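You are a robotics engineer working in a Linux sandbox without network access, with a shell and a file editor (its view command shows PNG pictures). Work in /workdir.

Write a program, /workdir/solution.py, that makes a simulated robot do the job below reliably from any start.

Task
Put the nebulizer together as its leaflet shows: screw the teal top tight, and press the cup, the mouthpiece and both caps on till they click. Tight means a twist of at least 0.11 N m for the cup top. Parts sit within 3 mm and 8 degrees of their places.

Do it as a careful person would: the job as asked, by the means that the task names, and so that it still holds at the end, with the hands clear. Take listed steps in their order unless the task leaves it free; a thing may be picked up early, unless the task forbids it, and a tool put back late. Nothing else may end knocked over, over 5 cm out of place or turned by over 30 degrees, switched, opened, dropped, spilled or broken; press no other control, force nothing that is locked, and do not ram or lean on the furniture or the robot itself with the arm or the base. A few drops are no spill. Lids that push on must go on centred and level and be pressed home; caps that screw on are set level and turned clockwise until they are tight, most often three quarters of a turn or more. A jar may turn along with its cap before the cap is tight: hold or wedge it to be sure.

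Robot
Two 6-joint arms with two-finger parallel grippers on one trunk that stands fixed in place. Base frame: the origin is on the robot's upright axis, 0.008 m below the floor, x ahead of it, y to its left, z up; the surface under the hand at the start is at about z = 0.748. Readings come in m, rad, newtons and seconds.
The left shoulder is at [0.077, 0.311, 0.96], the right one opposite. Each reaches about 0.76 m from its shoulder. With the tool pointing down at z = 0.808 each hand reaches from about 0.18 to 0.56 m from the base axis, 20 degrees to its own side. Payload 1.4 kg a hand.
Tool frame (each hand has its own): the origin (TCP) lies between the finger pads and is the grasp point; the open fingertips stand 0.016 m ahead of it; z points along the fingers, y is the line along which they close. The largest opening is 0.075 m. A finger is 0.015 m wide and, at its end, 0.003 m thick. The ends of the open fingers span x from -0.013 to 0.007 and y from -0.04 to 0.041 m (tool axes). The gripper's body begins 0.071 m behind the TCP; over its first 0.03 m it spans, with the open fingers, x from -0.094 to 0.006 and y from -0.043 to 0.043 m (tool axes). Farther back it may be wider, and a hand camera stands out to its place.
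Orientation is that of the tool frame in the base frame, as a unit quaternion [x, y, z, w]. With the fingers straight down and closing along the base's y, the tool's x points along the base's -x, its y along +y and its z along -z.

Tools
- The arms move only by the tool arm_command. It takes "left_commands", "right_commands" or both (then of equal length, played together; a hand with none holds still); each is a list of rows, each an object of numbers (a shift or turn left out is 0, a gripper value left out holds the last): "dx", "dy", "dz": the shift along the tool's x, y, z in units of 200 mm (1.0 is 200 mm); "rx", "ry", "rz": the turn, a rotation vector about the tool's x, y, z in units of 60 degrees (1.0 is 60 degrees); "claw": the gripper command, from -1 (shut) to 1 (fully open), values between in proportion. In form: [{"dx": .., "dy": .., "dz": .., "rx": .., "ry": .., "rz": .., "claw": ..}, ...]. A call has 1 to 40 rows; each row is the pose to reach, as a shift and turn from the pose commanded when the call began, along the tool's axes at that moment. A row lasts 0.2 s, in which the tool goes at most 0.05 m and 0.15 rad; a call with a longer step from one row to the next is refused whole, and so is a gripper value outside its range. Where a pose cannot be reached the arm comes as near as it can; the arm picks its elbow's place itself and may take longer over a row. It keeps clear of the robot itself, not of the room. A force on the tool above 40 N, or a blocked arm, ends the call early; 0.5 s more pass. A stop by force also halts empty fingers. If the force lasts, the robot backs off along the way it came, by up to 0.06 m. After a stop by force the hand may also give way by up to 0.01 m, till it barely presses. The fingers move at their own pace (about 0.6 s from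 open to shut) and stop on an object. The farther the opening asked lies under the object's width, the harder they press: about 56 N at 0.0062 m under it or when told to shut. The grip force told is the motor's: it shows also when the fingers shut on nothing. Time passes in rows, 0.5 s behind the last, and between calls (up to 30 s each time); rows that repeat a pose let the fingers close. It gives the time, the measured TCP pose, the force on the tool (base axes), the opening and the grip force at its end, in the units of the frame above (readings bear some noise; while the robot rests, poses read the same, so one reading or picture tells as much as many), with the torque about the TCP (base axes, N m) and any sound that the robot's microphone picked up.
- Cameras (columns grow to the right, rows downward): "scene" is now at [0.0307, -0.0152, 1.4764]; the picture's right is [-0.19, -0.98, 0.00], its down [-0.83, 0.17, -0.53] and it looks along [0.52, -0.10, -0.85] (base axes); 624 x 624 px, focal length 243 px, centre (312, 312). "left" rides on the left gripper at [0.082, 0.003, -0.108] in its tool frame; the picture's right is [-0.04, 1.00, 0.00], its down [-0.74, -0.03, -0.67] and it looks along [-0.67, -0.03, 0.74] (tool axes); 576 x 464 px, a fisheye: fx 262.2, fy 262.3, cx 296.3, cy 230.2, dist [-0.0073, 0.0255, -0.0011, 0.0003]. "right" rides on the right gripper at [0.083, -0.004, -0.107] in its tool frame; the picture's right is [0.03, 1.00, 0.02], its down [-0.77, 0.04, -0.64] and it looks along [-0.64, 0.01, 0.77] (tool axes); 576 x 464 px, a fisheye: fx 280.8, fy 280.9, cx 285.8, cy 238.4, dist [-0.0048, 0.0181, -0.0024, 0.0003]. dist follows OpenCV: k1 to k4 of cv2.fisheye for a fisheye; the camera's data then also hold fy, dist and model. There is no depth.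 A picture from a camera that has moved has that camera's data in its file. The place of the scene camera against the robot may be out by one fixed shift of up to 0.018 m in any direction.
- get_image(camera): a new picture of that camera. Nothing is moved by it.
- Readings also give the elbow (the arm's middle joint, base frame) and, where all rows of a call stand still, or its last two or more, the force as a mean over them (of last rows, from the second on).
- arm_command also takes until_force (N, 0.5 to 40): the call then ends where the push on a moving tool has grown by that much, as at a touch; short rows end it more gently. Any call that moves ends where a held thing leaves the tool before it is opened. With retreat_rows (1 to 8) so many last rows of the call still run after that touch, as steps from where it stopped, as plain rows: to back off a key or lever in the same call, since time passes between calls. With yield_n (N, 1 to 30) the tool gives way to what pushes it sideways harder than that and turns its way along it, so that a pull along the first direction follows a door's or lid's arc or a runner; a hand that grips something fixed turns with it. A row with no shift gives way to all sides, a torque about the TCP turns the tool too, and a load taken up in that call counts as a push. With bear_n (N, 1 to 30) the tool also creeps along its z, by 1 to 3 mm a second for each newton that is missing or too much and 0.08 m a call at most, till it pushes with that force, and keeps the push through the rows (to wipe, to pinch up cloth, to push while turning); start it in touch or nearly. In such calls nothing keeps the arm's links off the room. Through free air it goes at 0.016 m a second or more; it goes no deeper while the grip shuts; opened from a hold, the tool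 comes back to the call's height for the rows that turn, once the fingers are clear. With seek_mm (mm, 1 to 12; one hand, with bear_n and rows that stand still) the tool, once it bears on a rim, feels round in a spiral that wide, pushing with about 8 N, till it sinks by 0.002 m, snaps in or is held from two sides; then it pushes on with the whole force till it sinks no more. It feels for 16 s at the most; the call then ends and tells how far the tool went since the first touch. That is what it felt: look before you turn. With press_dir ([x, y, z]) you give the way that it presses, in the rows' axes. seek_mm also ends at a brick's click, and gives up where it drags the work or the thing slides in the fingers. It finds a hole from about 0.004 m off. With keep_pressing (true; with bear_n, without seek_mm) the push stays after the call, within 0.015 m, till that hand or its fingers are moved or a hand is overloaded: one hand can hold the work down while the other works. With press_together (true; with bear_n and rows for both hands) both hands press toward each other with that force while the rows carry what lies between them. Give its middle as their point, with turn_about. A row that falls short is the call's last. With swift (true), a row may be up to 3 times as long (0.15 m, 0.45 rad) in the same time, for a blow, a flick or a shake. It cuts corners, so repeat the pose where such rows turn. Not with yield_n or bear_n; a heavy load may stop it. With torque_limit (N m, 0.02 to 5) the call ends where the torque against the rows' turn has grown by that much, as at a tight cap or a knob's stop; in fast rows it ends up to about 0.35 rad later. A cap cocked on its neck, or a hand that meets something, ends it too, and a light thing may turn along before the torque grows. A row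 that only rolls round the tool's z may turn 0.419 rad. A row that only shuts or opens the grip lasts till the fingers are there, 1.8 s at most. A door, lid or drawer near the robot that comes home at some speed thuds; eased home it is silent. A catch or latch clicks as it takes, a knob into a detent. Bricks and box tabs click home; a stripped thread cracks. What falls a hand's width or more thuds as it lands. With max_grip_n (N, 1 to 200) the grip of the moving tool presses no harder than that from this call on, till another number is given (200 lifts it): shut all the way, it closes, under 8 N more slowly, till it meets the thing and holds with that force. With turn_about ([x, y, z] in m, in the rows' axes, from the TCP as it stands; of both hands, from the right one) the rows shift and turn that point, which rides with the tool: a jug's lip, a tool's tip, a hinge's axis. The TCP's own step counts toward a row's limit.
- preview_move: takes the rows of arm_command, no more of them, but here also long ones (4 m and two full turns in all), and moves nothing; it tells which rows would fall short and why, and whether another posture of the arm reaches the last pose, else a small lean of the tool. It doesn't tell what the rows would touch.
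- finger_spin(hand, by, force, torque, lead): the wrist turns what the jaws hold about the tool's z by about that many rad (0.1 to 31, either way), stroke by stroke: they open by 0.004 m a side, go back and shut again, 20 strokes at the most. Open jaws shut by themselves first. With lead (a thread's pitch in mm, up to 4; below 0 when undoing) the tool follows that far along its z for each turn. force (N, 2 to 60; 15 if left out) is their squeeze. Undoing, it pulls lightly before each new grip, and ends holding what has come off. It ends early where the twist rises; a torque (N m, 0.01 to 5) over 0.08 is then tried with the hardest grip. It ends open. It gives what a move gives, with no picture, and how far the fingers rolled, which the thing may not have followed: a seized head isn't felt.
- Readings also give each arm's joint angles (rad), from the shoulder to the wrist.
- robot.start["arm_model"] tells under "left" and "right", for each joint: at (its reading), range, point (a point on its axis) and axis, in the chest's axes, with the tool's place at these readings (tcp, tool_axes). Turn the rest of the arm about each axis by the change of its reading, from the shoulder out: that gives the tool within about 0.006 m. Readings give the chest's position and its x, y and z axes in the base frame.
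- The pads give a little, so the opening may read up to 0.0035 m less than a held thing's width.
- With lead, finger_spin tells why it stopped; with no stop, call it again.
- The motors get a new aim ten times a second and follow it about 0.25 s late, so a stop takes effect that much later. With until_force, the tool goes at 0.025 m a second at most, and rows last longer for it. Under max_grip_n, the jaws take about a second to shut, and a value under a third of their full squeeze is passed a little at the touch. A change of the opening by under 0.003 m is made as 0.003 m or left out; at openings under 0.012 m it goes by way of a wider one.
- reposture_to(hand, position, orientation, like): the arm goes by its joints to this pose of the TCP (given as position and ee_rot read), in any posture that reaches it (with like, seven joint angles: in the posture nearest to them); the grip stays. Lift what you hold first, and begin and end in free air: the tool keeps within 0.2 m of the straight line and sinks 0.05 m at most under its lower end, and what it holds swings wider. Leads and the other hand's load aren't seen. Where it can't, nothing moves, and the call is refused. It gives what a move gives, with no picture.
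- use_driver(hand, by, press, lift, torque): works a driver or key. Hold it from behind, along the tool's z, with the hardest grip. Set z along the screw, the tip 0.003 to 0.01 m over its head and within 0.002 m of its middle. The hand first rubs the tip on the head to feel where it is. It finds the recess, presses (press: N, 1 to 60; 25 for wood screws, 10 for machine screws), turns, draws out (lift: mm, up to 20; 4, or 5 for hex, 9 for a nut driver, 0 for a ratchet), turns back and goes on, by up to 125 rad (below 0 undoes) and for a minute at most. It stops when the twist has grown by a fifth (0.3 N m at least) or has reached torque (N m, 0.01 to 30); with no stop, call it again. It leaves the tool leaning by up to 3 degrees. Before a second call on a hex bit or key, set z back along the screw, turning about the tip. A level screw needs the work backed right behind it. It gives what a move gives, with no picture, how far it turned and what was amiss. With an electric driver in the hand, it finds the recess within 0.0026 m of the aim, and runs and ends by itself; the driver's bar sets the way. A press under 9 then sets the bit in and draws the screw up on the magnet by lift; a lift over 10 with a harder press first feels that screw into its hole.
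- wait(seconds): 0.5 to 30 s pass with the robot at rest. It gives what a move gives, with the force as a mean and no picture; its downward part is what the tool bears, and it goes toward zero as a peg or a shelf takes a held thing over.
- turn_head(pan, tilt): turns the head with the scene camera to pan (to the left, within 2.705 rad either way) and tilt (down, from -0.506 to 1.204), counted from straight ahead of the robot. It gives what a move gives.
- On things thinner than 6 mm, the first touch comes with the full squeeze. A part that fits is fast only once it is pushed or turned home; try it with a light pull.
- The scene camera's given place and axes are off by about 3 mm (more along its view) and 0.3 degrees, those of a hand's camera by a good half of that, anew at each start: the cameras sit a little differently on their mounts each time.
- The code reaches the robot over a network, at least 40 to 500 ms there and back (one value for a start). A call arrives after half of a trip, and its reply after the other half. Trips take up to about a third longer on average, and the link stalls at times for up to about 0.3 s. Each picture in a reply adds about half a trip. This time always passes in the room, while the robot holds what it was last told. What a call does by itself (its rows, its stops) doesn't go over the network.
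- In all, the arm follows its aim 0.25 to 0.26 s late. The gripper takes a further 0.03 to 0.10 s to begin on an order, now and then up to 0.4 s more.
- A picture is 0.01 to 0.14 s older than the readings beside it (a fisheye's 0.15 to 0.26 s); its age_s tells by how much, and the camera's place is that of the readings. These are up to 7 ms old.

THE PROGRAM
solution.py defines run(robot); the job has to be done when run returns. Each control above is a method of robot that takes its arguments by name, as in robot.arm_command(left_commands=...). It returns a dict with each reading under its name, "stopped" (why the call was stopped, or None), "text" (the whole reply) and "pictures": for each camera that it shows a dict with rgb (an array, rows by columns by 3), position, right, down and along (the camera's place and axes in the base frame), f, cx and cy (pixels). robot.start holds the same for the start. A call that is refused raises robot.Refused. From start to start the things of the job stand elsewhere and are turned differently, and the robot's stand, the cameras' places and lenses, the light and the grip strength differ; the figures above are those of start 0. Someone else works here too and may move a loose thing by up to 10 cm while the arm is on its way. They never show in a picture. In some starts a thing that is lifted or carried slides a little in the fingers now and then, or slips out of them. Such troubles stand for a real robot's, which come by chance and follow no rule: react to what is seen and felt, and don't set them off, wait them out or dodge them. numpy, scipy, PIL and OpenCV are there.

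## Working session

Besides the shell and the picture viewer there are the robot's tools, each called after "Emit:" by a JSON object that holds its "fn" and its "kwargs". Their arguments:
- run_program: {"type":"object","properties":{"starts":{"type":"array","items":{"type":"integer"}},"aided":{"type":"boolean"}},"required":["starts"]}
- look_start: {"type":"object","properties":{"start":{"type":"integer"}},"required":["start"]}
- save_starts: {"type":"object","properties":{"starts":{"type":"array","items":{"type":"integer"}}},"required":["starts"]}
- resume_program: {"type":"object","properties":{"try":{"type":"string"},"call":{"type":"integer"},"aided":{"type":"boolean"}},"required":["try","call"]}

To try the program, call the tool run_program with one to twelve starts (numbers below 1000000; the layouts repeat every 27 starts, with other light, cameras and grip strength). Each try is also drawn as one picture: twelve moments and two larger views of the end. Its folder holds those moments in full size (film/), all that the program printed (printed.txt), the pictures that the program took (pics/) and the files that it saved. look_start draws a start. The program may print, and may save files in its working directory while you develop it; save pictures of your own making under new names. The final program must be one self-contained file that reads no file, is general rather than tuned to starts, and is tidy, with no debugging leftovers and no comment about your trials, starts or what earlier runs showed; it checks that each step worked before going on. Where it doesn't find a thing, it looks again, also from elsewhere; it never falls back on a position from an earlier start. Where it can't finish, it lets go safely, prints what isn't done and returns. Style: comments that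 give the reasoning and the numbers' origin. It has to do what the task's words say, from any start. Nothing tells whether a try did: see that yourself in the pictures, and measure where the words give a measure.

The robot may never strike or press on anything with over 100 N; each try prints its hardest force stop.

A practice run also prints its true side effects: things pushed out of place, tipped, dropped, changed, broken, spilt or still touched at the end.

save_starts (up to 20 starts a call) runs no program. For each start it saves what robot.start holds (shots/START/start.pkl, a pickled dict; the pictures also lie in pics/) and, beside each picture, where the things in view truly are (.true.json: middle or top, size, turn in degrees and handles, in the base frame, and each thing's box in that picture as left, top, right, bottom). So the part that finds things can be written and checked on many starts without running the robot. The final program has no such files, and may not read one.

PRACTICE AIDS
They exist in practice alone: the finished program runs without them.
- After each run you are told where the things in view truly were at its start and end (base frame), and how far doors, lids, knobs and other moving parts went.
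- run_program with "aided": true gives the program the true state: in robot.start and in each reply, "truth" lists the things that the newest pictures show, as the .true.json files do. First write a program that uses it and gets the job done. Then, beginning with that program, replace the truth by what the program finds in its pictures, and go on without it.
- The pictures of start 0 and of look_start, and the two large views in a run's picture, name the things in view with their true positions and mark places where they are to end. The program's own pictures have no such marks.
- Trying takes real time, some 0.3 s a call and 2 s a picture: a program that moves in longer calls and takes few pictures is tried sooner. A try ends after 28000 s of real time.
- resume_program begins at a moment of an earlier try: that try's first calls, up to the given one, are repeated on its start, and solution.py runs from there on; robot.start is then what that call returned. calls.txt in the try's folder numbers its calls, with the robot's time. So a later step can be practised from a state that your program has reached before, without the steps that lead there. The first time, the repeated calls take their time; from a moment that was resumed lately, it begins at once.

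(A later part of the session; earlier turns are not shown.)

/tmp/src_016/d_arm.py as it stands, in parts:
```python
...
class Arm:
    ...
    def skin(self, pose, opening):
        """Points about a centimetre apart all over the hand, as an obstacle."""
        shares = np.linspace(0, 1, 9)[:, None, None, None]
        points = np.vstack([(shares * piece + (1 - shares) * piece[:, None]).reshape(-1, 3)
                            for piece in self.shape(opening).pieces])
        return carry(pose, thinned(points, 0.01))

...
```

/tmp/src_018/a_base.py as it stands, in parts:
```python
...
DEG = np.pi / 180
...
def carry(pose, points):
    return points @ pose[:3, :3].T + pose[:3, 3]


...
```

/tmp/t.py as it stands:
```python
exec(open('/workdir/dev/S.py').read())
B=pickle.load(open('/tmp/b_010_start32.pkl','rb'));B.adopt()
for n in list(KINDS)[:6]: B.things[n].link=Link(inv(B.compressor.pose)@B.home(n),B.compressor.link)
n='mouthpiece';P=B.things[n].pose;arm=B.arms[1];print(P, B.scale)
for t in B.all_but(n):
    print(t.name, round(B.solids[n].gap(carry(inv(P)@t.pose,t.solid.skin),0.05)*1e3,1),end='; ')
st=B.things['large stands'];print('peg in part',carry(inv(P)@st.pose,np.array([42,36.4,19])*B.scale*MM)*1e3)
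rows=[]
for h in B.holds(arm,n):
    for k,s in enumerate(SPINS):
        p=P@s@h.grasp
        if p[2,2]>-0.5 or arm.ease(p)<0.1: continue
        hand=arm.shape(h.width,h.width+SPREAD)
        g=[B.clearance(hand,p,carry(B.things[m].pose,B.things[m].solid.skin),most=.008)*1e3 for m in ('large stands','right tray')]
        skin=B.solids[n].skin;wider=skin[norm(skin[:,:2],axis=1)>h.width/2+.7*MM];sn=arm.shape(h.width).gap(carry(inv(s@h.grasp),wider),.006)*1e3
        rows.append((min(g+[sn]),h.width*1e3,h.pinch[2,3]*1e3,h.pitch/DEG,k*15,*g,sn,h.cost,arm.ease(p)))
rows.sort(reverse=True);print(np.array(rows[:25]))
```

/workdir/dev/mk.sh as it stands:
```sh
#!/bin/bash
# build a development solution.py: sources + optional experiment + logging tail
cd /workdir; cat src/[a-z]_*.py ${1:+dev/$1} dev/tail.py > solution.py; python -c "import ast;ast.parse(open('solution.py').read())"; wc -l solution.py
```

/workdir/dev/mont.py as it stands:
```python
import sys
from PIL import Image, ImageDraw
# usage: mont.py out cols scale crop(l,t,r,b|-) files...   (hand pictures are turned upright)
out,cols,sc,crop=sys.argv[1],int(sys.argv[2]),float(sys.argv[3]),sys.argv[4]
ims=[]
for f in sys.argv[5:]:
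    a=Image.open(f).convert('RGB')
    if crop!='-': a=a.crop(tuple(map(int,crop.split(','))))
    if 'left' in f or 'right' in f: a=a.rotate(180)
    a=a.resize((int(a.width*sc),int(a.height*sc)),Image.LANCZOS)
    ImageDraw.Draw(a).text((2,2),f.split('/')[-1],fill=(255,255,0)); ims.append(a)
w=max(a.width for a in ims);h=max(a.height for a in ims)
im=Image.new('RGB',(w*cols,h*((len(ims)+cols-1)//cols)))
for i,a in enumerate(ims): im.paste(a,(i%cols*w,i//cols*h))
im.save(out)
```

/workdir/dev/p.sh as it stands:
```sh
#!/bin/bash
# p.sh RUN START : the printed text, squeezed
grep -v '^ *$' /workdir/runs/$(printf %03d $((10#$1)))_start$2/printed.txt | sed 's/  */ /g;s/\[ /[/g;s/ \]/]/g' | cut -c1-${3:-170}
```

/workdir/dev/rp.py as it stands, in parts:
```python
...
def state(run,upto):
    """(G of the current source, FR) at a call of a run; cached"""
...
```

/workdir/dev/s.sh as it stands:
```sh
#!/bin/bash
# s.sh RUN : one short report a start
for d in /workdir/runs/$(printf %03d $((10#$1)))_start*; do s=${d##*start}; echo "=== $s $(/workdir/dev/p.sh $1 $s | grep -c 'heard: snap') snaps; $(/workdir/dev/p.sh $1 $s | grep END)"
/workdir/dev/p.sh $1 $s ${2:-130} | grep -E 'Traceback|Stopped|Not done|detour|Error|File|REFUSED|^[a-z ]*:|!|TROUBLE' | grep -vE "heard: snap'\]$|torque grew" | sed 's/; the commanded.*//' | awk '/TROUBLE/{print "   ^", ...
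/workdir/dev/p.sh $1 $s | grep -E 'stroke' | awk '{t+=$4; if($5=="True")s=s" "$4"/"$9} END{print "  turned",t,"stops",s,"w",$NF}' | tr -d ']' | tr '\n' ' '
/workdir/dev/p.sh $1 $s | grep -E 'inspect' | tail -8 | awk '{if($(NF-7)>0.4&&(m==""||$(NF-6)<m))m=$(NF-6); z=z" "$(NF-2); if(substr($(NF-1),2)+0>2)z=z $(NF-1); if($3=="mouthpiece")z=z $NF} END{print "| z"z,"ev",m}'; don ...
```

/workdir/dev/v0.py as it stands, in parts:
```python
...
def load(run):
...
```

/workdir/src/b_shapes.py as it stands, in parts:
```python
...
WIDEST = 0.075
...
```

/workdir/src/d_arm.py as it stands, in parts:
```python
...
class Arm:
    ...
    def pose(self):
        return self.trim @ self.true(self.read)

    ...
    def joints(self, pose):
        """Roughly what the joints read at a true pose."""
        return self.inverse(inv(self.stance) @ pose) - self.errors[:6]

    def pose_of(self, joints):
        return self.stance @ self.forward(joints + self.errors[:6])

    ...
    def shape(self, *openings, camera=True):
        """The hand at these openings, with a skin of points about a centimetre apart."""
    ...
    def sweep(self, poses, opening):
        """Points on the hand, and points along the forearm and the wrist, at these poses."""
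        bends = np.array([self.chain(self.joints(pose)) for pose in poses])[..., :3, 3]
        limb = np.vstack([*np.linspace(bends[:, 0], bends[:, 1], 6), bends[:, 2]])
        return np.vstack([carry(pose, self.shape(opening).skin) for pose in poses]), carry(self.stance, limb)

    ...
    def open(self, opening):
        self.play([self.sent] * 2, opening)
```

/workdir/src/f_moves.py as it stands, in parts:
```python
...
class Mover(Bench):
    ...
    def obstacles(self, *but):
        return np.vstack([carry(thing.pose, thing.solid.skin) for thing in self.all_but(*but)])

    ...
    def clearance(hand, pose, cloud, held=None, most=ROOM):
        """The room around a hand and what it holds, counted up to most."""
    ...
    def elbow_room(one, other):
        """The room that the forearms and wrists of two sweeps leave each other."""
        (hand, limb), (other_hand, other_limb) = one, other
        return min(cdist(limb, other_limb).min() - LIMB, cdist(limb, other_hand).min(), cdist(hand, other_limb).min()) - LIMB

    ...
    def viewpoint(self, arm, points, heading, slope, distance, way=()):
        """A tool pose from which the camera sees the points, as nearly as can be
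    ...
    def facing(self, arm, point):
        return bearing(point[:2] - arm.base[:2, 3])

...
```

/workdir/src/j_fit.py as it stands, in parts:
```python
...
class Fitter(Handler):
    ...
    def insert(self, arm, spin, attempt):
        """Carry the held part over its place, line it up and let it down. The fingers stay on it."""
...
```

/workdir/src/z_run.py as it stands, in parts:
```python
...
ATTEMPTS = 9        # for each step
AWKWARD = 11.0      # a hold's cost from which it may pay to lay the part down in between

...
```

```bash
cd /workdir; sed -i 's/B.adopt()/B.scale=0;B.adopt()/; s/B.holds(arm,n)/B.holds(arm,n,True)/; s/rows.append((min(g+\[sn\]),h.width\*1e3,/rows.append((min(g+[sn]),h.ahead*1e3,h.width*1e3,/; s/h.cost,arm.ease(p)))/h.cost,arm.ease(p),min(np.roll(B.putting(n,h,h.grasp,B.home(n,True),B.obstacles(n)),j)[k] for j in [0]) if 0 else (lambda u:min(np.roll(u,j)[k] for j in range(-6,7)))(B.putting(n,h,h.grasp,B.home(n,True),B.obstacles(n))) if min(g+[sn])>1 else 0))/' /tmp/t.py; python /tmp/t.py | tail -26
```

```text
compressor 50.0; left tray 50.0; right tray -0.3; mist baffle 50.0; air filter 50.0; filter cap 50.0; saline vial 50.0; small stands 50.0; valve cap 30.6; cup top 50.0; medicine cup 50.0; large stands 3.6; peg in part [  2.09  -6.12 -12.88]
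[[  3.29  12.    26.87  11.96 -84.   345.     3.53   3.45   3.29   2.97   0.51    inf]
 [  3.03  12.    26.87   9.46 -77.   345.     3.03   3.35   4.71   3.08   0.47    inf]
 [  2.93  12.    26.87   9.46 -70.   345.     3.67   2.93   3.32   3.08   0.42   6.38]
 [  2.74  12.    26.87   6.96 -63.   345.     2.74   3.34   3.89   3.28   0.37    inf]
 [  2.61  12.    26.87  11.96 -91.   345.     2.61   3.38   3.93   2.91   0.55    inf]
 [  2.59  12.    26.87   9.46  98.   165.     2.72   2.59   2.69   3.13   0.53    inf]
 [  2.3   12.    26.87  11.96 -77.   345.     4.69   2.86   2.3    3.01   0.46    inf]
 [  2.18  12.    26.87   6.96 -70.   345.     2.18   2.95   5.64   3.35   0.42    inf]
 [  2.08  12.    26.87   9.46 -84.   345.     2.08   3.31   5.77   3.08   0.51    inf]
 [  1.91  10.    26.87  11.96 -77.   345.     3.67   1.91   2.22   1.61   0.46    inf]
 [  1.82  12.    26.87  14.46 -98.   345.     2.65   2.6    1.82   2.86   0.59    inf]
 [  1.77  12.    26.87   6.96 -56.   345.     3.03   3.08   1.77   3.35   0.3     inf]
 [  1.7   12.    26.87   9.46 -63.   345.     4.54   2.43   1.7    3.23   0.36   4.32]
 [  1.56  12.    26.87   6.96 -77.   345.     1.56   2.79   6.     3.35   0.47    inf]
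 [  1.56  12.    26.87   4.46 -56.   345.     1.56   1.73   3.79   3.58   0.31    inf]
 [  1.56  10.    26.87  11.96 -91.   345.     1.56   1.73   3.86   1.58   0.55    inf]
 [  1.56  10.    26.87   9.46 -84.   345.     1.56   1.66   5.69   1.75   0.51    inf]
 [  1.56  10.    26.87   6.96 -70.   345.     1.56   1.69   5.57   2.01   0.42    inf]
 [  1.55  12.    26.87  11.96 -98.   345.     1.55   2.95   4.3    2.91   0.59    inf]
 [  1.47  12.    26.87   9.46 105.   165.     2.34   1.47   4.04   3.13   0.49    inf]
 [  1.46  12.    26.87   9.46 -91.   345.     1.46   2.76   6.     3.08   0.56    inf]
 [  1.45  10.    26.87  11.96 -84.   345.     3.02   1.45   3.22   1.58   0.51    inf]
 [  1.43  10.    26.87   6.96 -63.   345.     1.94   1.43   3.82   1.95   0.37    inf]
 [  1.43  12.    26.87  14.46 -91.   345.     4.02   3.38   1.43   2.91   0.55    inf]
 [  1.39  12.    26.87   6.96  91.   165.     1.39   2.22   3.04   3.42   0.57    inf]]
```

```bash
cd /workdir; sed -i 's/^AWKWARD = 11.0      #/AWKWARD = 9.5       #/' src/z_run.py; dev/mk.sh; python -m pyflakes solution.py 2>&1 | head
```

```text
2097 solution.py
python3.13: No module named pyflakes
```

Emit:
{"fn": "run_program", "kwargs": {"starts": [83,86,82,65], "aided": true}}

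```text
start 83: the program ran to its end; ended at 869 s after 618 calls; force stops 0; side effects: none; picture: runs/019_start83/film.png
truly, at the start (base frame, m): nebulizer compressor middle [0.535, 0.073, 0.778], turned -86.0 degrees; air filter middle [0.432, 0.266, 0.754], turned -81.0 degrees; saline vial middle [0.468, 0.358, 0.766], turned 97.0 degrees; mist baffle middle [0.477, 0.291, 0.764], turned -109.0 degrees; filter cap middle [0.432, 0.339, 0.757], turned 144.0 degrees; medicine cup middle [0.526, -0.089, 0.77], turned 178.0 degrees; cup top middle [0.522, -0.158, 0.762], turned -110.0 degrees; mouthpiece middle [0.597, -0.152, 0.766], turned 179.0 degrees; valve cap middle [0.611, -0.09, 0.749], turned -168.0 degrees; nebulizer filter tray middle [0.462, 0.313, 0.746], turned -81.0 degrees
truly, at the end (base frame, m): nebulizer compressor middle [0.535, 0.073, 0.778], turned -85.0 degrees; saline vial middle [0.503, 0.127, 0.823], turned 67.0 degrees; mist baffle middle [0.547, 0.025, 0.847], turned -134.0 degrees; filter cap middle [0.556, 0.131, 0.814], turned 106.0 degrees; medicine cup middle [0.547, 0.026, 0.83], turned -166.0 degrees; cup top middle [0.547, 0.026, 0.87], turned 128.0 degrees; mouthpiece middle [0.526, 0.024, 0.901], turned -85.0 degrees; valve cap middle [0.547, 0.026, 0.926], turned -148.0 degrees; nebulizer filter tray middle [0.462, 0.313, 0.746], turned -81.0 degrees

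start 86: the program ran to its end; ended at 495 s after 371 calls; force stops 0; side effects: none; picture: runs/019_start86/film.png
truly, at the start (base frame, m): nebulizer compressor middle [0.551, -0.011, 0.771], turned -89.0 degrees; air filter middle [0.44, 0.179, 0.748], turned -72.0 degrees; saline vial middle [0.445, 0.247, 0.76], turned 65.0 degrees; mist baffle middle [0.483, 0.19, 0.758], turned 110.0 degrees; filter cap middle [0.416, 0.277, 0.751], turned 5.0 degrees; medicine cup middle [0.52, -0.179, 0.764], turned -137.0 degrees; cup top middle [0.565, -0.333, 0.752], turned -76.0 degrees; mouthpiece middle [0.586, -0.208, 0.749], turned -177.0 degrees; valve cap middle [0.592, -0.139, 0.744], turned 167.0 degrees; nebulizer filter tray middle [0.461, 0.228, 0.741], turned -72.0 degrees; nebulizer cup tray middle [0.56, -0.212, 0.742], turned -78.0 degrees
truly, at the end (base frame, m): nebulizer compressor middle [0.551, -0.011, 0.771], turned -89.0 degrees; saline vial middle [0.523, 0.042, 0.815], turned 38.0 degrees; mist baffle middle [0.349, 0.03, 0.754], turned 80.0 degrees; filter cap middle [0.575, 0.043, 0.806], turned -25.0 degrees; medicine cup middle [0.56, -0.057, 0.822], turned -111.0 degrees; cup top middle [0.565, -0.333, 0.752], turned -76.0 degrees; mouthpiece middle [0.582, -0.208, 0.749], turned -176.0 degrees; valve cap middle [0.587, -0.139, 0.744], turned 168.0 degrees; nebulizer filter tray middle [0.461, 0.228, 0.741], turned -72.0 degrees; nebulizer cup tray middle [0.556, -0.213, 0.742], turned -77.0 degrees

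start 82: the program ran to its end; ended at 921 s after 616 calls; force stops 0; side effects: none; picture: runs/019_start82/film.png
truly, at the start (base frame, m): nebulizer compressor middle [0.548, -0.08, 0.784], turned -112.0 degrees; air filter middle [0.527, 0.138, 0.761], turned -22.0 degrees; saline vial middle [0.592, 0.157, 0.773], turned -138.0 degrees; mist baffle middle [0.587, 0.093, 0.771], turned 171.0 degrees; filter cap middle [0.524, 0.206, 0.764], turned 100.0 degrees; medicine cup middle [0.434, -0.25, 0.768], turned 108.0 degrees; cup top middle [0.423, -0.409, 0.765], turned 31.0 degrees; mouthpiece middle [0.492, -0.294, 0.773], turned 152.0 degrees; valve cap middle [0.516, -0.213, 0.757], turned 74.0 degrees; nebulizer cup tray middle [0.47, -0.26, 0.755], turned -118.0 degrees
truly, at the end (base frame, m): nebulizer compressor middle [0.548, -0.08, 0.784], turned -112.0 degrees; saline vial middle [0.543, -0.021, 0.827], turned -161.0 degrees; mist baffle middle [0.538, -0.126, 0.85], turned 179.0 degrees; filter cap middle [0.591, -0.04, 0.819], turned 80.0 degrees; medicine cup middle [0.538, -0.125, 0.834], turned 175.0 degrees; cup top middle [0.538, -0.125, 0.871], turned 38.0 degrees; mouthpiece middle [0.52, -0.118, 0.901], turned -110.0 degrees; valve cap middle [0.538, -0.125, 0.924], turned 113.0 degrees; nebulizer cup tray middle [0.478, -0.251, 0.755], turned -117.0 degrees; nebulizer filter tray middle [0.56, 0.162, 0.754], turned -106.0 degrees

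start 65: the program ran to its end; ended at 654 s after 432 calls; force stops 0; side effects: none; picture: runs/019_start65/film.png
truly, at the start (base frame, m): nebulizer compressor middle [0.56, -0.032, 0.786], turned -84.0 degrees; air filter middle [0.508, 0.15, 0.762], turned -89.0 degrees; saline vial middle [0.56, 0.217, 0.774], turned -171.0 degrees; mist baffle middle [0.595, 0.128, 0.772], turned -36.0 degrees; filter cap middle [0.512, 0.224, 0.765], turned -63.0 degrees; medicine cup middle [0.472, -0.22, 0.778], turned -87.0 degrees; cup top middle [0.498, -0.392, 0.766], turned 89.0 degrees; mouthpiece middle [0.551, -0.282, 0.774], turned -177.0 degrees; valve cap middle [0.522, -0.207, 0.756], turned -176.0 degrees; nebulizer cup tray middle [0.51, -0.263, 0.755], turned -87.0 degrees; nebulizer filter tray middle [0.545, 0.195, 0.753], turned -89.0 degrees
truly, at the end (base frame, m): nebulizer compressor middle [0.56, -0.032, 0.786], turned -84.0 degrees; saline vial middle [0.56, 0.217, 0.774], turned -171.0 degrees; mist baffle middle [0.595, 0.128, 0.772], turned -36.0 degrees; filter cap middle [0.581, 0.03, 0.825], turned -76.0 degrees; medicine cup middle [0.472, -0.22, 0.778], turned -87.0 degrees; cup top middle [0.498, -0.392, 0.766], turned 89.0 degrees; mouthpiece middle [0.551, -0.282, 0.774], turned -177.0 degrees; valve cap middle [0.522, -0.207, 0.756], turned -176.0 degrees; nebulizer cup tray middle [0.51, -0.263, 0.755], turned -87.0 degrees; nebulizer filter tray middle [0.545, 0.195, 0.753], turned -89.0 degrees
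```

```bash
cd /workdir; dev/s.sh 19 | cut -c1-200
```

```text
=== 65 1 snaps; END calls 433 pics 67 cpu 91
 !157 stopped in row 6 (left hand): the arm was blocked
filter cap: the left hand was stopped: stopped in row 6 (left hand): the arm was blocked < [157] press
 !188 stopped in row 5 (left hand): the arm was blocked
filter cap: the left hand was stopped: stopped in row 5 (left hand): the arm was blocked < [188] press
 !217 stopped in row 5 (left hand): the arm was blocked
filter cap: the left hand was stopped: stopped in row 5 (left hand): the arm was blocked < [217] press
 !255 stopped in row 5 (left hand): the arm was blocked
filter cap: the left hand was stopped: stopped in row 5 (left hand): the arm was blocked < [255] press
 !293 stopped in row 5 (left hand): the arm was blocked
filter cap: the left hand was stopped: stopped in row 5 (left hand): the arm was blocked < [293] press
 !323 stopped in row 5 (left hand): the arm was blocked
filter cap: the left hand was stopped: stopped in row 5 (left hand): the arm was blocked < [323] press
 !353 stopped in row 5 (left hand): the arm was blocked
filter cap: the left hand was stopped: stopped in row 5 (left hand): the arm was blocked < [353] press
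 !384 stopped in row 5 (left hand): the arm was blocked
filter cap: the left hand was stopped: stopped in row 5 (left hand): the arm was blocked < [384] press
 !422 stopped in row 5 (left hand): the arm was blocked
filter cap: the left hand was stopped: stopped in row 5 (left hand): the arm was blocked < [422] press
Stopped: the filter cap could not be fitted
Not done: filter cap, saline vial, medicine cup, mist baffle, cup top, mouthpiece, valve cap
  turned  stops  w  | z ev 
=== 82 4 snaps; END calls 617 pics 139 cpu 234
[210] detour 5.64
  turned -779.11 stops  -89.51/-0.08 -2.11/-0.17 w 18.7 | z 61.6 61.7 61.1 65.5 87.3 111.3 138.9y2 180.0 ev 0.33
=== 83 4 snaps; END calls 619 pics 136 cpu 111
  turned -876.81 stops  -46.95/-0.08 -1.15/-0.1 w 20.0 | z 60.7 60.7 60.6 64.6 86.5 111.4 138.3y0 180.1 ev 0.22
=== 86 2 snaps; END calls 372 pics 84 cpu 82
mist baffle: the mist baffle has not gone into its place < [314] bring
mist baffle: the right hand has no free way < [326] travel
mist baffle: the right hand has no free way < [335] travel
mist baffle: the right hand has no free way < [336] travel
mist baffle: the right hand has no free way < [337] travel
mist baffle: the right hand has no free way < [338] travel
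mist baffle: the right hand has no free way < [339] travel
mist baffle: the right hand has no free way < [340] travel
mist baffle: the right hand has no free way < [341] travel
Stopped: the mist baffle could not be fitted
Not done: mist baffle, cup top, mouthpiece, valve cap
  turned  stops  w  | z ev 
```

```bash
cd /workdir; dev/p.sh 19 65 170 | awk -F'[][]' '$2>=40 && $2<=220' | head -50; dev/p.sh 19 86 190 | awk -F'[][]' '$2>=255' | head -30
```

```text
[43] ms [0.44 0.85 0.55] [-0.7 0.8 0.9] [1.5 -0.2 0.5 0.1 0.5 -0.4] E -119.3 -54.1 3.6 t1 y83 T -120.9 -57.4 4.1 t0 y-5
[49] ms [0.39 0.7 0.5] [-0.2 0.5 0.8] [0.2 0.5 0.1 -0.3 -0. -0.2] E -119.7 -53.8 3.8 t0 y83 T -120.9 -57.4 4.1 t0 y-5
[51] grip 14.9 21.06 12.7
[62] ms [0.34 0.41 0.75 0.68] [-0. 1.2 0.2] [0.4 -1.3 -0.9] [-1. -0. -0.5 -0.1 -2.3 0.] E -4.5 0.9 110.9 t3 y75 T -5.1 0.1 110.5 t1 y-13
[68] ms [0.39 0.43 0.75 0.67] [0.1 -0.2 -0.1] [0. -0.1 -0.1] [0.1 -0. -0.1 0. 0.1 0.] E 0.6 0.1 86.8 t0 y75 T -0.4 -0.4 85.8 t2 y-14
[73] ms [0.45 0.38 0.72 0.69] [0.4 -0.1 -0.2] [0.1 0. 0.] [-0. -0. -0.1 0. -0.6 0.] E 0.7 -0.3 78.6 t0 y75 T 0.5 -1.5 78.2 t2 y-14
[82] lowered 9 rubs 0 stalled 1.34 [-0.06 -0.73 -0.53] T -1.3 -0.3 61.1 t2 y-13
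[84] slide 0.25 0.26 [-3.24 0.01 0.81 0.06 0.38 -0.]
[84] ms [0.32 0.13 0.71 0.69] [-0.2 0.2 0.1] [-0. -0.1 0.1] [0. 0. 0. -0. 0. 0.] E -0.5 0.5 61.6 t1 y75 T -1.3 -0.3 61.1 t2 y-13
[93] ms [0.36 0.44 0.69 0.68] [0.3 -0.1 0.5] [0. 0. -0.1] [-0.3 0.2 0.2 -0.2 0.2 0.] E -0.2 0.2 61.8 t0 y75 T -0.4 -0.4 61.1 t0 y-13
[93] == filter cap ('left', 42, 22, 4.5)
[97] ms [0.43 0.94 0.63] [-0.2 -1.6 -0.] [-0.6 0.1 0. -0.7 -0.9 0.2] E -189.4 -44.4 3.4 t0 y90 T -190.4 -46.3 3.9 t0 y21
[106] ms [0.27 0.99 0.51] [-0.3 -0.4 0.6] [0.5 -0.4 0.2 -0.4 -1. 1.3] E -189.0 -44.0 3.6 t2 y91 T -190.4 -46.3 3.9 t0 y21
[112] grip 34.7 35.8 54.1
[122] ms [0.46 0.3 0.6 0.68] [0.3 1.1 0.5] [-0.1 -1.1 -0.1] [2.6 0.1 -0.3 0.1 5.6 0.] E -0.7 1.7 123.3 t6 y75 T -1.2 0.6 123.6 t1 y5
[127] ms [0.43 0.36 0.6 0.67] [0.4 -0.3 -0.2] [-0.1 -0.2 0.] [0.3 -0. 0. 0.1 -0.1 0.] E -0.4 1.1 99.0 t1 y75 T -1.3 -0.3 98.9 t3 y6
[134] ms [0.35 0.36 0.6 0.68] [-0.6 0.3 -0.6] [-0.1 0. 0.] [0.3 0. -0.1 -0.1 0.2 0.] E -0.3 1.0 94.8 t1 y75 T -1.3 -0.3 95.1 t4 y6
[149] lowered 15 rubs 0 stalled 1.21 [-0.4 0.01 -1.45] T -0.5 -1.4 62.8 t4 y6
[151] slide 0.2 0.22 [-0.24 0.03 -0.97 -0.35 -2.72 0.01]
[151] ms [0.2 0.17 0.48 0.67] [0.3 -0.6 0.1] [-0. 0. -0.3] [-0.1 -0.1 -0.1 0.3 -0.2 0.] E -0.3 -0.6 62.0 t0 y75 T -0.5 -1.4 62.8 t4 y6
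[152] p 5 [1.24 -0.63 7.64] [-3.3 2.8 7.1]
[153] p 10 [0.34 0.17 6.04] [-2.3 0.5 15.]
[154] p 15 [-1.26 1.17 4.24] [-2.5 2.4 16.3]
[155] p 20 [-4.26 2.27 0.84] [-2.1 3.3 22.5]
[156] p 25 [-5.56 4.97 -6.06] [-5.7 1.5 26.]
[157] TROUBLE press
[173] ms [0.43 0.73 0.72] [0. -1.8 0.3] [0.3 -0.3 -0.9 0.4 -0.2 0.] E 0.1 -0.1 61.2 t0 y75 T -0.4 -0.4 60.9 t0 y6
[181] ms [0.36 0.76 0.69] [0.1 -0.1 -0.1] [0.1 -0. 0.2 0.4 -0.6 0.] E 0.1 -0.1 61.4 t1 y75 T -0.4 -0.4 60.9 t0 y6
[182] grip 34.4 35.8 54.3
[183] p 5 [-0.27 -1.27 5.54] [-0.7 1.5 6.3]
[184] p 10 [-0.77 -1.17 4.14] [-4.4 1.8 11.]
[185] p 15 [-2.97 -0.97 2.24] [-3.1 2. 16.8]
[186] p 20 [-4.77 -0.27 0.24] [-3.4 1.7 20.8]
[187] p 25 [-7.77 0.83 -7.46] [-2.5 1. 26.5]
[188] TROUBLE press
[202] ms [0.49 0.73 0.71] [0.3 -3.5 -0.2] [0.1 0.1 -0.1 0.1 0.3 0.] E 0.2 -0.0 61.3 t1 y75 T -0.4 -0.4 60.9 t0 y6
[210] ms [0.21 0.77 0.64] [0.3 0.3 0.1] [-0.1 -0. 1.2 0.2 -0.6 0.] E 0.1 -0.1 62.5 t2 y75 T -0.4 -0.4 60.9 t0 y6
[211] grip 34.6 35.8 54.1
[212] p 5 [1.23 -3.4 7.31] [-0.9 0. 5.5]
[213] p 10 [0.43 -2.7 5.91] [-1.9 0.9 12.3]
[214] p 15 [-1.47 -2.4 4.11] [-2.7 0. 17.2]
[215] p 20 [-3.07 -1.7 1.81] [-6.9 2.4 22.7]
[216] p 25 [-6.67 -0. -5.79] [-3.9 0.9 26.9]
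[217] TROUBLE press
[257] lowered 12 rubs 0 stalled 0.53 [-0.51 -0.52 -0.99] T -0.1 0.2 66.7 t1 y-22
[259] ms [0.39 0.28 0.4 0.71] [-0.2 -0. -1.] [0.2 -0.2 -0.2] [-0.3 0. 0.1 -0. 0.2 0.] E -0.4 0.0 67.2 t1 y120 T -0.1 0.2 66.7 t1 y-22
[260] p 5 [0.22 0.66 7.03] [-0.3 -1. 5.6]
[261] p 10 [-1.08 1.36 4.63] [-3.7 -2.6 11.1]
[262] p 15 [-2.48 1.26 1.83] [1.8 0.8 17.5]
[273] ms [0.44 0.46 0.37 0.72] [0.8 -0.2 1.7] [0.1 0.2 0.3] [-0.1 -0.2 0.6 -0.7 -0. 0.] E -0.1 -0.2 65.6 t1 y120 T -0.1 0.2 65.6 t0 y-22
[273] == mist baffle ('left', 49, 47, 5.7)
[277] ms [0.45 0.74 0.61] [2. 0.7 -0.] [-1.2 1.3 0.2 -0.1 0.6 -0.] E -260.2 -74.7 3.2 t1 y89 T -258.4 -75.4 4.1 t0 y-161
[282] ms [0.31 0.87 0.6] [0.9 -0.9 0.] [-0.8 0.5 -0.1 0. 0.2 -0.1] E -260.8 -75.5 3.1 t1 y89 T -258.4 -75.4 4.1 t0 y-161
[283] grip 10.6 11.53 27.3
[295] ms [0.33 0.31 0.74 0.79] [0.6 -0.6 1.3] [-0.1 -0.7 -1.] [-0.8 -0.1 -0.7 0.7 -3.2 0.] E -0.5 4.1 143.8 t4 y75 T -0.0 4.4 144.5 t2 y-175
[299] ms [0.28 0.33 0.72 0.81] [-0.3 0.6 -0.5] [0.3 0.1 -0.2] [0.1 -0.1 -0.2 0.2 -0.3 0.] E -0.6 -0.6 118.1 t1 y75 T -0.1 -0.8 118.5 t2 y-175
[303] slide 0.2 0.2 [-0.1 0.01 0.02 -0.02 -0.17 -0.]
[303] ms [0.26 0.18 0.72 0.8] [-0.9 -0.5 -0.2] [0. -0.1 -0.] [-0. 0. 0. -0.1 -0.1 0.] E 0.5 0.4 108.8 t2 y75 T 1.0 0.2 108.1 t2 y-175
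[312] lowered 9 rubs 0 stalled 1.0 [-0.79 0.69 -1.45] T 1.0 0.2 87.3 t1 y-175
[314] slide 0.07 0.08 [0.98 0. 0.06 -0.11 2.96 -0.01]
[314] ms [0.11 0. 0.72 0.8] [1.5 -0. -0.4] [0.4 0. 0.3] [0.2 -0. 0.1 -0. 1.7 0.] E -1.1 -2.9 88.5 t4 y75 T 1.0 0.2 87.3 t1 y-175
[314] TROUBLE bring
[326] TROUBLE travel
[335] TROUBLE travel
[336] TROUBLE travel
[337] TROUBLE travel
[338] TROUBLE travel
[339] TROUBLE travel
[340] TROUBLE travel
[341] TROUBLE travel
[363] lowered 19 rubs 0 stalled 7.54 [-2.05 2.36 -6.68] T -94.4 -217.7 0.9 t3 y169
```

```bash
cd /workdir; python - <<'EOF'
import pickle
log=pickle.load(open('runs/019_start65/log.pkl','rb'))
for i,(n,k,r) in enumerate(log):
    if 'heard' in r.get('text',''): print(i,n,[l for l in r['text'].split('\n') if 'heard' in l])
print(log[150][2]['text']); print(log[150][2].keys())
print(log[157][2]['text'])
EOF
dev/p.sh 19 65 170 | awk -F'[][]' '$2>=220' | grep -v ' p ' | head -30
```

```text
157 arm_command ['heard: snap']
taken
dict_keys(['stopped', 'text', 'taken', 'truth', 'pictures'])
t: 271.7
left_position: [0.5777, 0.0325, 0.826]
left_ee_rot: [0.199, 0.894, -0.07, 0.394]
left_contact_force: [-2.2, 3.0, 0.7]
left_torque: [0.0, -0.03, 0.03]
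left_gripper_width: 0.0346
left_gripper_force: 53.9
left_joint angles: [0.496, 0.826, 0.0, 1.471, 0.026, 1.646, 0.026]
left_elbow: [0.2481, 0.1978, 1.1388]
right_position: [0.5233, -0.0905, 0.9573]
right_ee_rot: [-0.479, 0.708, 0.295, 0.428]
right_contact_force: [0.3, 0.7, -0.2]
right_torque: [0.0, -0.05, 0.03]
right_gripper_width: 0.075
right_gripper_force: 0.0
right_joint angles: [0.213, 0.44, 0.0, 1.674, 0.211, 0.737, -0.599]
right_elbow: [0.1891, -0.2719, 1.199]
left joints allow a turn about the tool's z of: [2.094, -2.094]
chest position: [-0.0, -0.0001, 0.96]
chest axes: [[1.0, 0.0001, 0.0], [-0.0001, 1.0, 0.0], [0.0, 0.0, 1.0]]
head pan, tilt: [0.0, 0.902]
heard: snap
stops so far: 1
stopped in row 6 (left hand): the arm was blocked; the commanded pose is now the measured one
[232] ms [0.44 0.74 0.71] [-0.3 -2.8 0.2] [-0.1 0. -1.2 -0.1 0.4 0.] E 0.1 -0.0 61.3 t1 y75 T -0.4 -0.4 60.9 t0 y7
[247] ms [0.34 0.76 0.69] [0.4 2.1 -0.3] [0.1 0. 0.1 -0. -0.3 0.] E 0.2 0.0 61.4 t1 y75 T -0.4 -0.4 60.9 t0 y7
[249] grip 34.6 35.8 53.2
[255] TROUBLE press
[269] ms [0.46 0.74 0.72] [0.4 -3.4 0.] [0.1 0.1 -0.2 0. 0.2 0.] E 0.3 0.1 61.3 t1 y75 T -0.4 -0.4 60.9 t0 y7
[278] ms [0.19 0.76 0.64] [-0.1 1.1 0.1] [-0.1 0. 1.3 0.1 -0.3 0.] E 0.3 0.1 62.5 t2 y75 T -0.4 -0.4 60.9 t0 y7
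[286] grip 34.7 35.8 54.1
[293] TROUBLE press
[308] ms [0.47 0.73 0.71] [-0. -3.6 -0.] [-0. -0. -1.2 -0.1 0.5 0.] E 0.2 0.1 61.3 t1 y75 T -0.4 -0.4 60.9 t0 y7
[314] ms [0.34 0.76 0.69] [-0.1 0.8 -0.1] [-0.1 -0.1 0.1 0. -0.2 0.] E 0.2 -0.0 61.4 t1 y75 T -0.4 -0.4 60.9 t0 y7
[316] grip 34.4 35.8 53.7
[323] TROUBLE press
[337] ms [0.45 0.73 0.71] [-1.2 -3.4 0.3] [0.2 0.1 -0.1 -0.1 0.1 0.] E 0.3 0.1 61.3 t1 y75 T -0.4 -0.4 60.9 t0 y7
[346] ms [0.19 0.76 0.64] [1.5 1.1 -0.3] [-0.1 -0. 0.9 -0.1 0.1 0.] E 0.3 0.0 62.1 t1 y75 T -0.4 -0.4 60.9 t0 y7
[347] grip 34.6 35.8 53.4
[353] TROUBLE press
[369] ms [0.45 0.73 0.72] [0.3 -3.7 -0.3] [0.1 0.1 -0.9 -0. 0. 0.] E 0.4 0.1 61.3 t1 y75 T -0.4 -0.4 60.9 t0 y7
[377] ms [0.33 0.76 0.7] [-0.2 0.3 -0.1] [-0. 0. 0.1 0.1 -0.1 0.] E 0.3 0.1 61.3 t1 y75 T -0.4 -0.4 60.9 t0 y7
[378] grip 34.4 35.8 54.5
[384] TROUBLE press
[398] ms [0.45 0.73 0.71] [0.1 -3.7 -0.5] [-0.1 0. -0.1 0. 0.1 0.] E 0.3 0.2 61.2 t1 y75 T -0.4 -0.4 60.9 t0 y7
[407] ms [0.18 0.76 0.64] [0.1 0.5 0.5] [0. -0.1 1. 0.1 0.1 0.] E 0.3 0.1 62.1 t1 y75 T -0.4 -0.4 60.9 t0 y7
[415] grip 34.6 35.8 53.8
[422] TROUBLE press
```

```bash
cd /workdir; ls runs/019_start86/d0*.jpg | tail -4; python dev/mont.py /tmp/a.png 4 1 - $(ls runs/019_start86/d0*.jpg | tail -4)
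```

```text
runs/019_start86/d055.jpg
runs/019_start86/d056.jpg
runs/019_start86/d057.jpg
runs/019_start86/d058.jpg
```

View /tmp/a.png

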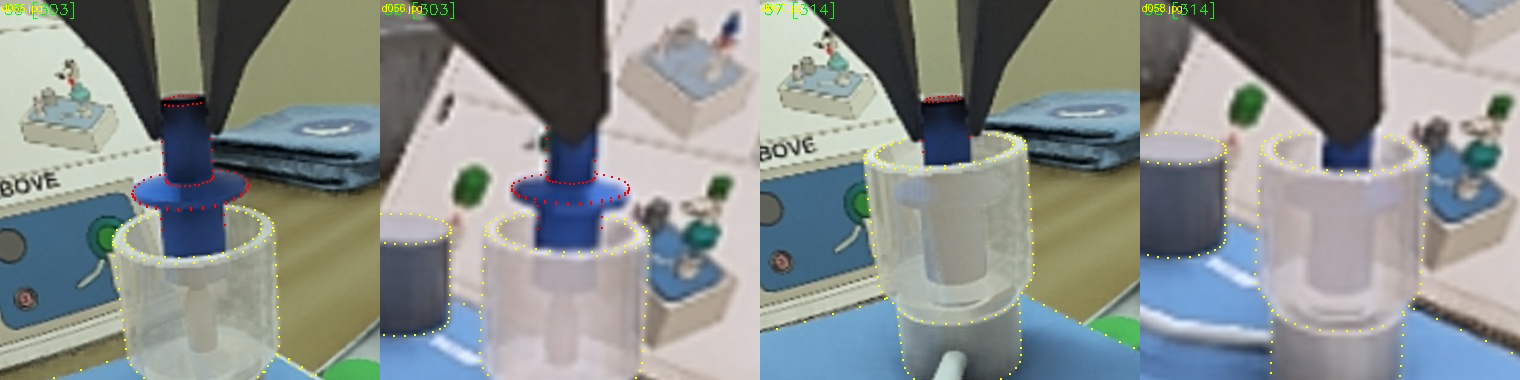

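```bash
cd /workdir; python - <<'EOF'
import pickle,numpy as np
np.set_printoptions(precision=3,suppress=True,linewidth=200)
log=pickle.load(open('runs/019_start65/log.pkl','rb'))
for i in [149]+list(range(152,160))+list(range(182,190)):
    n,k,r=log[i]
    row=k['left_commands'][-1] if 'left_commands' in k else {}
    print(i,len(k.get('left_commands',[])),np.array(r['left_joint angles'])[[0,1,3,4,5,6]],np.array(r['left_position'])*1e3,r['left_contact_force'],r['left_torque'],r['left_gripper_width'],(np.array([row.get(c,0) for c in('dx','dy','dz','rx','ry','rz')])*np.repeat([200,60],3)).round(1))
EOF
for r in 17 18 19; do for d in runs/0${r}_start*; do echo -n "${d##*start}: "; grep -E '\] p |==' $d/printed.txt | awk '/==/{if(l)printf "%s | ",l; l=""; n=$3$4; next}{l=substr(n,1,4)" "$3}END{print l}'; done; done
```

```text
149 1 [0.496 0.826 1.442 0.075 1.642 0.028] [576.7  32.9 829.3] [0.2, 1.1, 1.2] [0.07, 0.05, -0.02] 0.0347 [ 1.6 -0.1  1.6 -0.   0.  -0. ]
152 6 [0.497 0.827 1.443 0.077 1.644 0.028] [575.7  32.1 827.3] [-3.3, 2.8, 7.1] [0.04, 0.08, -0.04] 0.0347 [43.8  0.2  6.3 -0.   6.9  0.4]
153 6 [0.497 0.827 1.449 0.072 1.644 0.028] [574.8  32.9 825.7] [-2.3, 0.5, 15.0] [0.12, 0.18, -0.02] 0.0347 [42.7  0.1  7.2  0.   6.9  0.4]
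154 6 [0.497 0.829 1.449 0.08  1.644 0.028] [573.2  33.9 823.9] [-2.5, 2.4, 16.3] [0.01, 0.08, -0.01] 0.0347 [41.7  0.1  8.   0.   7.   0.4]
155 6 [0.497 0.826 1.466 0.07  1.642 0.028] [570.2  35.  820.5] [-2.1, 3.3, 22.5] [0.02, 0.15, -0.02] 0.0347 [40.4  0.1  8.8  0.   7.   0.4]
156 6 [0.494 0.838 1.466 0.075 1.642 0.03 ] [568.9  37.7 813.6] [-5.7, 1.5, 26.0] [-0.02, 0.03, 0.04] 0.0347 [39.5  0.1  9.3 -0.   7.   0.3]
157 6 [0.496 0.826 1.471 0.026 1.646 0.026] [577.7  32.5 826. ] [-2.2, 3.0, 0.7] [0.0, -0.03, 0.03] 0.0346 [38.1  0.2  9.9 -0.   7.   0.4]
158 2 [0.497 0.826 1.466 0.063 1.646 0.026] [572.2  34.8 822.2] [-2.5, 2.1, 0.7] [-0.01, -0.05, -0.01] 0.0466 [ 0.  0. -0. -0. -0. -0.]
159 1 [0.497 0.824 1.473 0.061 1.646 0.026] [570.9  36.  820.5] [1.0, -0.5, 1.7] [-0.01, 0.04, 0.05] 0.0466 [-0.  0. -4. -0. -0. -0.]
182 5 [0.489 0.859 1.283 0.281 1.632 0.024] [579.2  34.3 841.1] [-1.9, 1.0, 1.0] [0.06, 0.04, 0.06] 0.0344 [ 0.  0.  0. -0.  0.  0.]
183 6 [0.489 0.859 1.285 0.283 1.628 0.023] [578.3  34.6 839.7] [-0.7, 1.5, 6.3] [0.05, 0.0, 0.0] 0.0344 [40.2 -0.4  9.8  0.1  6.5  0.3]
184 6 [0.489 0.862 1.283 0.288 1.627 0.021] [577.8  34.7 838.3] [-4.4, 1.8, 11.0] [-0.01, -0.15, 0.04] 0.0344 [39.1 -0.3 10.5  0.1  6.5  0.3]
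185 5 [0.489 0.859 1.292 0.286 1.627 0.021] [575.6  34.9 836.4] [-3.1, 2.0, 16.8] [0.06, 0.01, -0.05] 0.0344 [37.9 -0.3 11.1  0.   6.5  0.3]
186 5 [0.49  0.86  1.297 0.288 1.625 0.019] [573.8  35.6 834.4] [-3.4, 1.7, 20.8] [-0.05, -0.17, -0.03] 0.0344 [36.8 -0.3 11.6  0.   6.5  0.2]
187 5 [0.49  0.873 1.297 0.297 1.625 0.019] [570.8  36.7 826.7] [-2.5, 1.0, 26.5] [-0.06, -0.18, 0.0] 0.0344 [35.6 -0.3 12.   0.   6.5  0.2]
188 5 [0.49  0.85  1.312 0.246 1.628 0.019] [578.5  33.4 839.7] [-3.2, 2.7, 0.5] [0.0, -0.13, 0.02] 0.0344 [34.2 -0.3 12.4  0.1  6.5  0.2]
189 2 [0.49  0.85  1.312 0.281 1.628 0.019] [572.3  36.4 835.3] [-3.9, 2.2, 0.4] [0.0, -0.07, 0.02] 0.0464 [-0.  0.  0.  0. -0.  0.]
15: filt 15 | medi 15 | mout 20 | valv 15
27: filt 15 | medi 15 | mout 20 | valv 15
34: filt 15 | medi 15 | 
44: filt 10 | medi 15 | mout 20 | valv 15
54: filt 15 | medi 15 | mout 20 | valv 15
55: filt 15 | medi 20 | mout 20 | valv 15
56: filt 15 | medi 15 | 
57: filt 15 | medi 15 | mout 20 | valv 20
58: filt 10 | medi 20 | mout 20 | valv 15
59: filt 15 | medi 15 | mout 15 | valv 20
60: filt 15 | medi 15 | mout 20 | valv 20
61: filt 15 | medi 15 | mout 20 | valv 10
62: filt 10 | medi 15 | mout 15 | valv 15
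63: filt 15 | medi 15 | mout 20 | valv 15
64: filt 15 | medi 15 | mout 20 | valv 15
66: filt 20 | medi 20 | mout 20 | valv 15
65: filt 30
82: filt 15 | medi 15 | mout 20 | valv 15
83: filt 15 | medi 15 | mout 20 | valv 15
86: filt 15 | medi 15 | 
```

```bash
cd /workdir; python dev/mont.py /tmp/a.png 4 1 - runs/019_start65/d01[5-9].jpg runs/019_start65/d02[0-2].jpg
```

```text
(no output)
```

View /tmp/a.png

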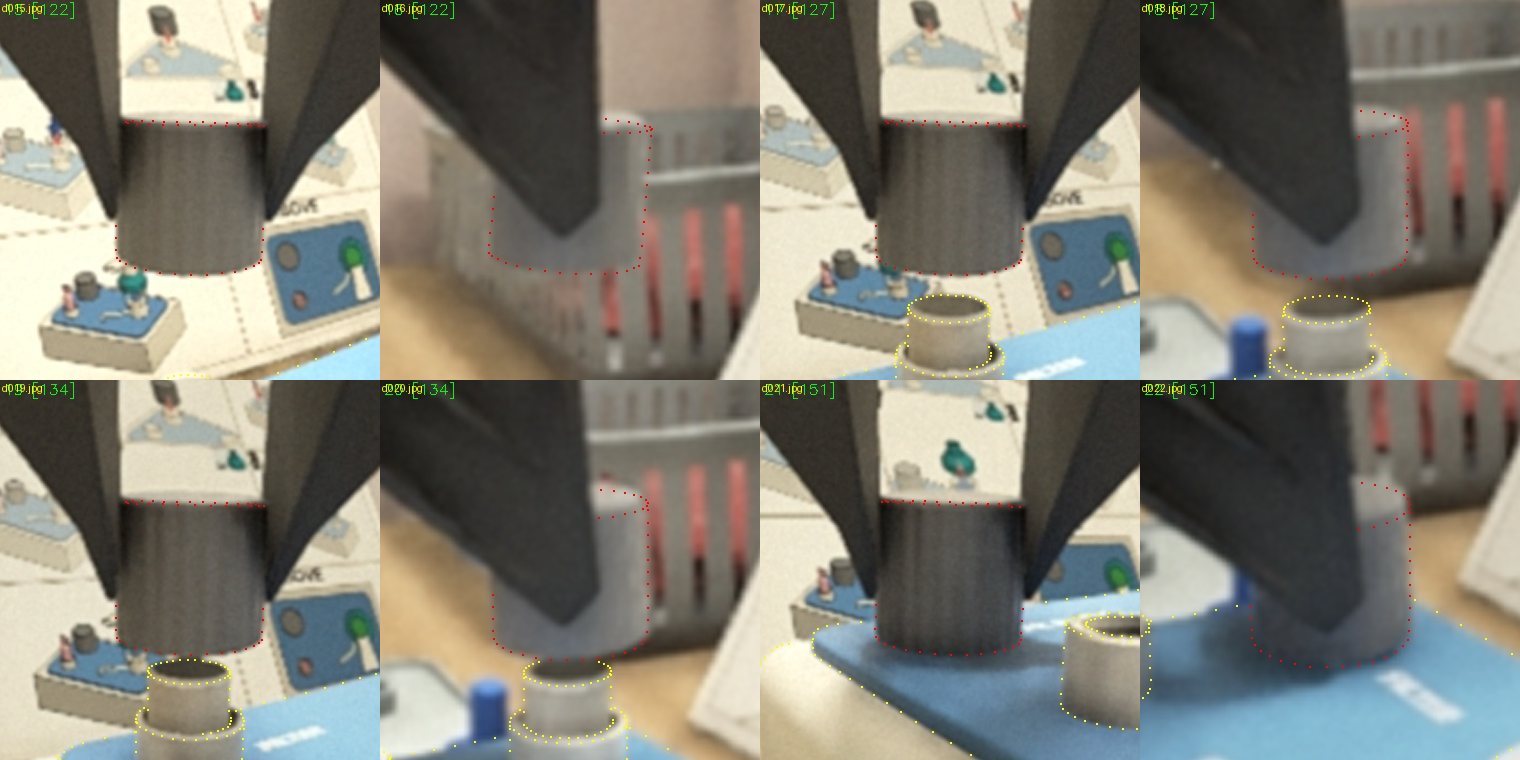

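```bash
cd /workdir; cat > /tmp/t.py <<'EOF'
import sys;sys.path.insert(0,'/workdir/dev')
from rp import *
G,FR=state('019_start86',326);globals().update({k:v for k,v in G.items() if k[0]!='_'})
B=FR['step']['self'];L,R=B.arms
print(list(FR));print(L.pose[:3,3],R.pose[:3,3],R.joints(R.pose),L.joints(L.pose))
points=carry(B.compressor.pose,B.compressor.solid.skin[::40]);goal=B.viewpoint(R,points,B.facing(R,points.mean(0)),40*DEG,.33);print(goal[:3,3],R.joints(goal))
nb=L.sweep([L.pose],L.opening);cloud=np.vstack([B.obstacles(),nb[0]])
for q in np.linspace(R.joints(R.pose),R.joints(goal),12):
    p=R.pose_of(q);s=R.sweep([p],WIDEST);print(p[:3,3],round(B.elbow_room(s,nb),3),round(B.clearance(R.shape(WIDEST),p,cloud),3),round(B.clearance(R.shape(WIDEST),p,B.obstacles()),3))
EOF
python /tmp/t.py
```

```text
ended at 327 End()
['run', 'assemble', 'step', 'get_clear', 'grip', 'play', 'truth']
[ 0.54 -0.05  0.92] [ 0.36 -0.11  0.96] [ 0.57 -0.16  2.27  0.17  1.58 -0.05] [0.67 0.86 1.12 0.38 1.86 0.25]
[ 0.37 -0.17  1.02] [ 0.46 -0.09  1.86  0.73  1.81  0.3 ]
[ 0.36 -0.11  0.96] 0.008 0.018 0.018
[ 0.36 -0.11  0.96] 0.004 0.018 0.018
[ 0.36 -0.12  0.97] 0.0 0.015 0.018
[ 0.37 -0.12  0.97] -0.003 0.016 0.018
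[ 0.37 -0.13  0.98] -0.003 0.017 0.018
[ 0.37 -0.13  0.98] -0.002 0.013 0.018
[ 0.37 -0.14  0.99] 0.001 0.018 0.018
[ 0.37 -0.14  1.  ] 0.006 0.018 0.018
[ 0.37 -0.15  1.  ] 0.012 0.018 0.018
[ 0.37 -0.16  1.01] 0.019 0.018 0.018
[ 0.37 -0.16  1.01] 0.027 0.018 0.018
[ 0.37 -0.17  1.02] 0.036 0.018 0.018
```

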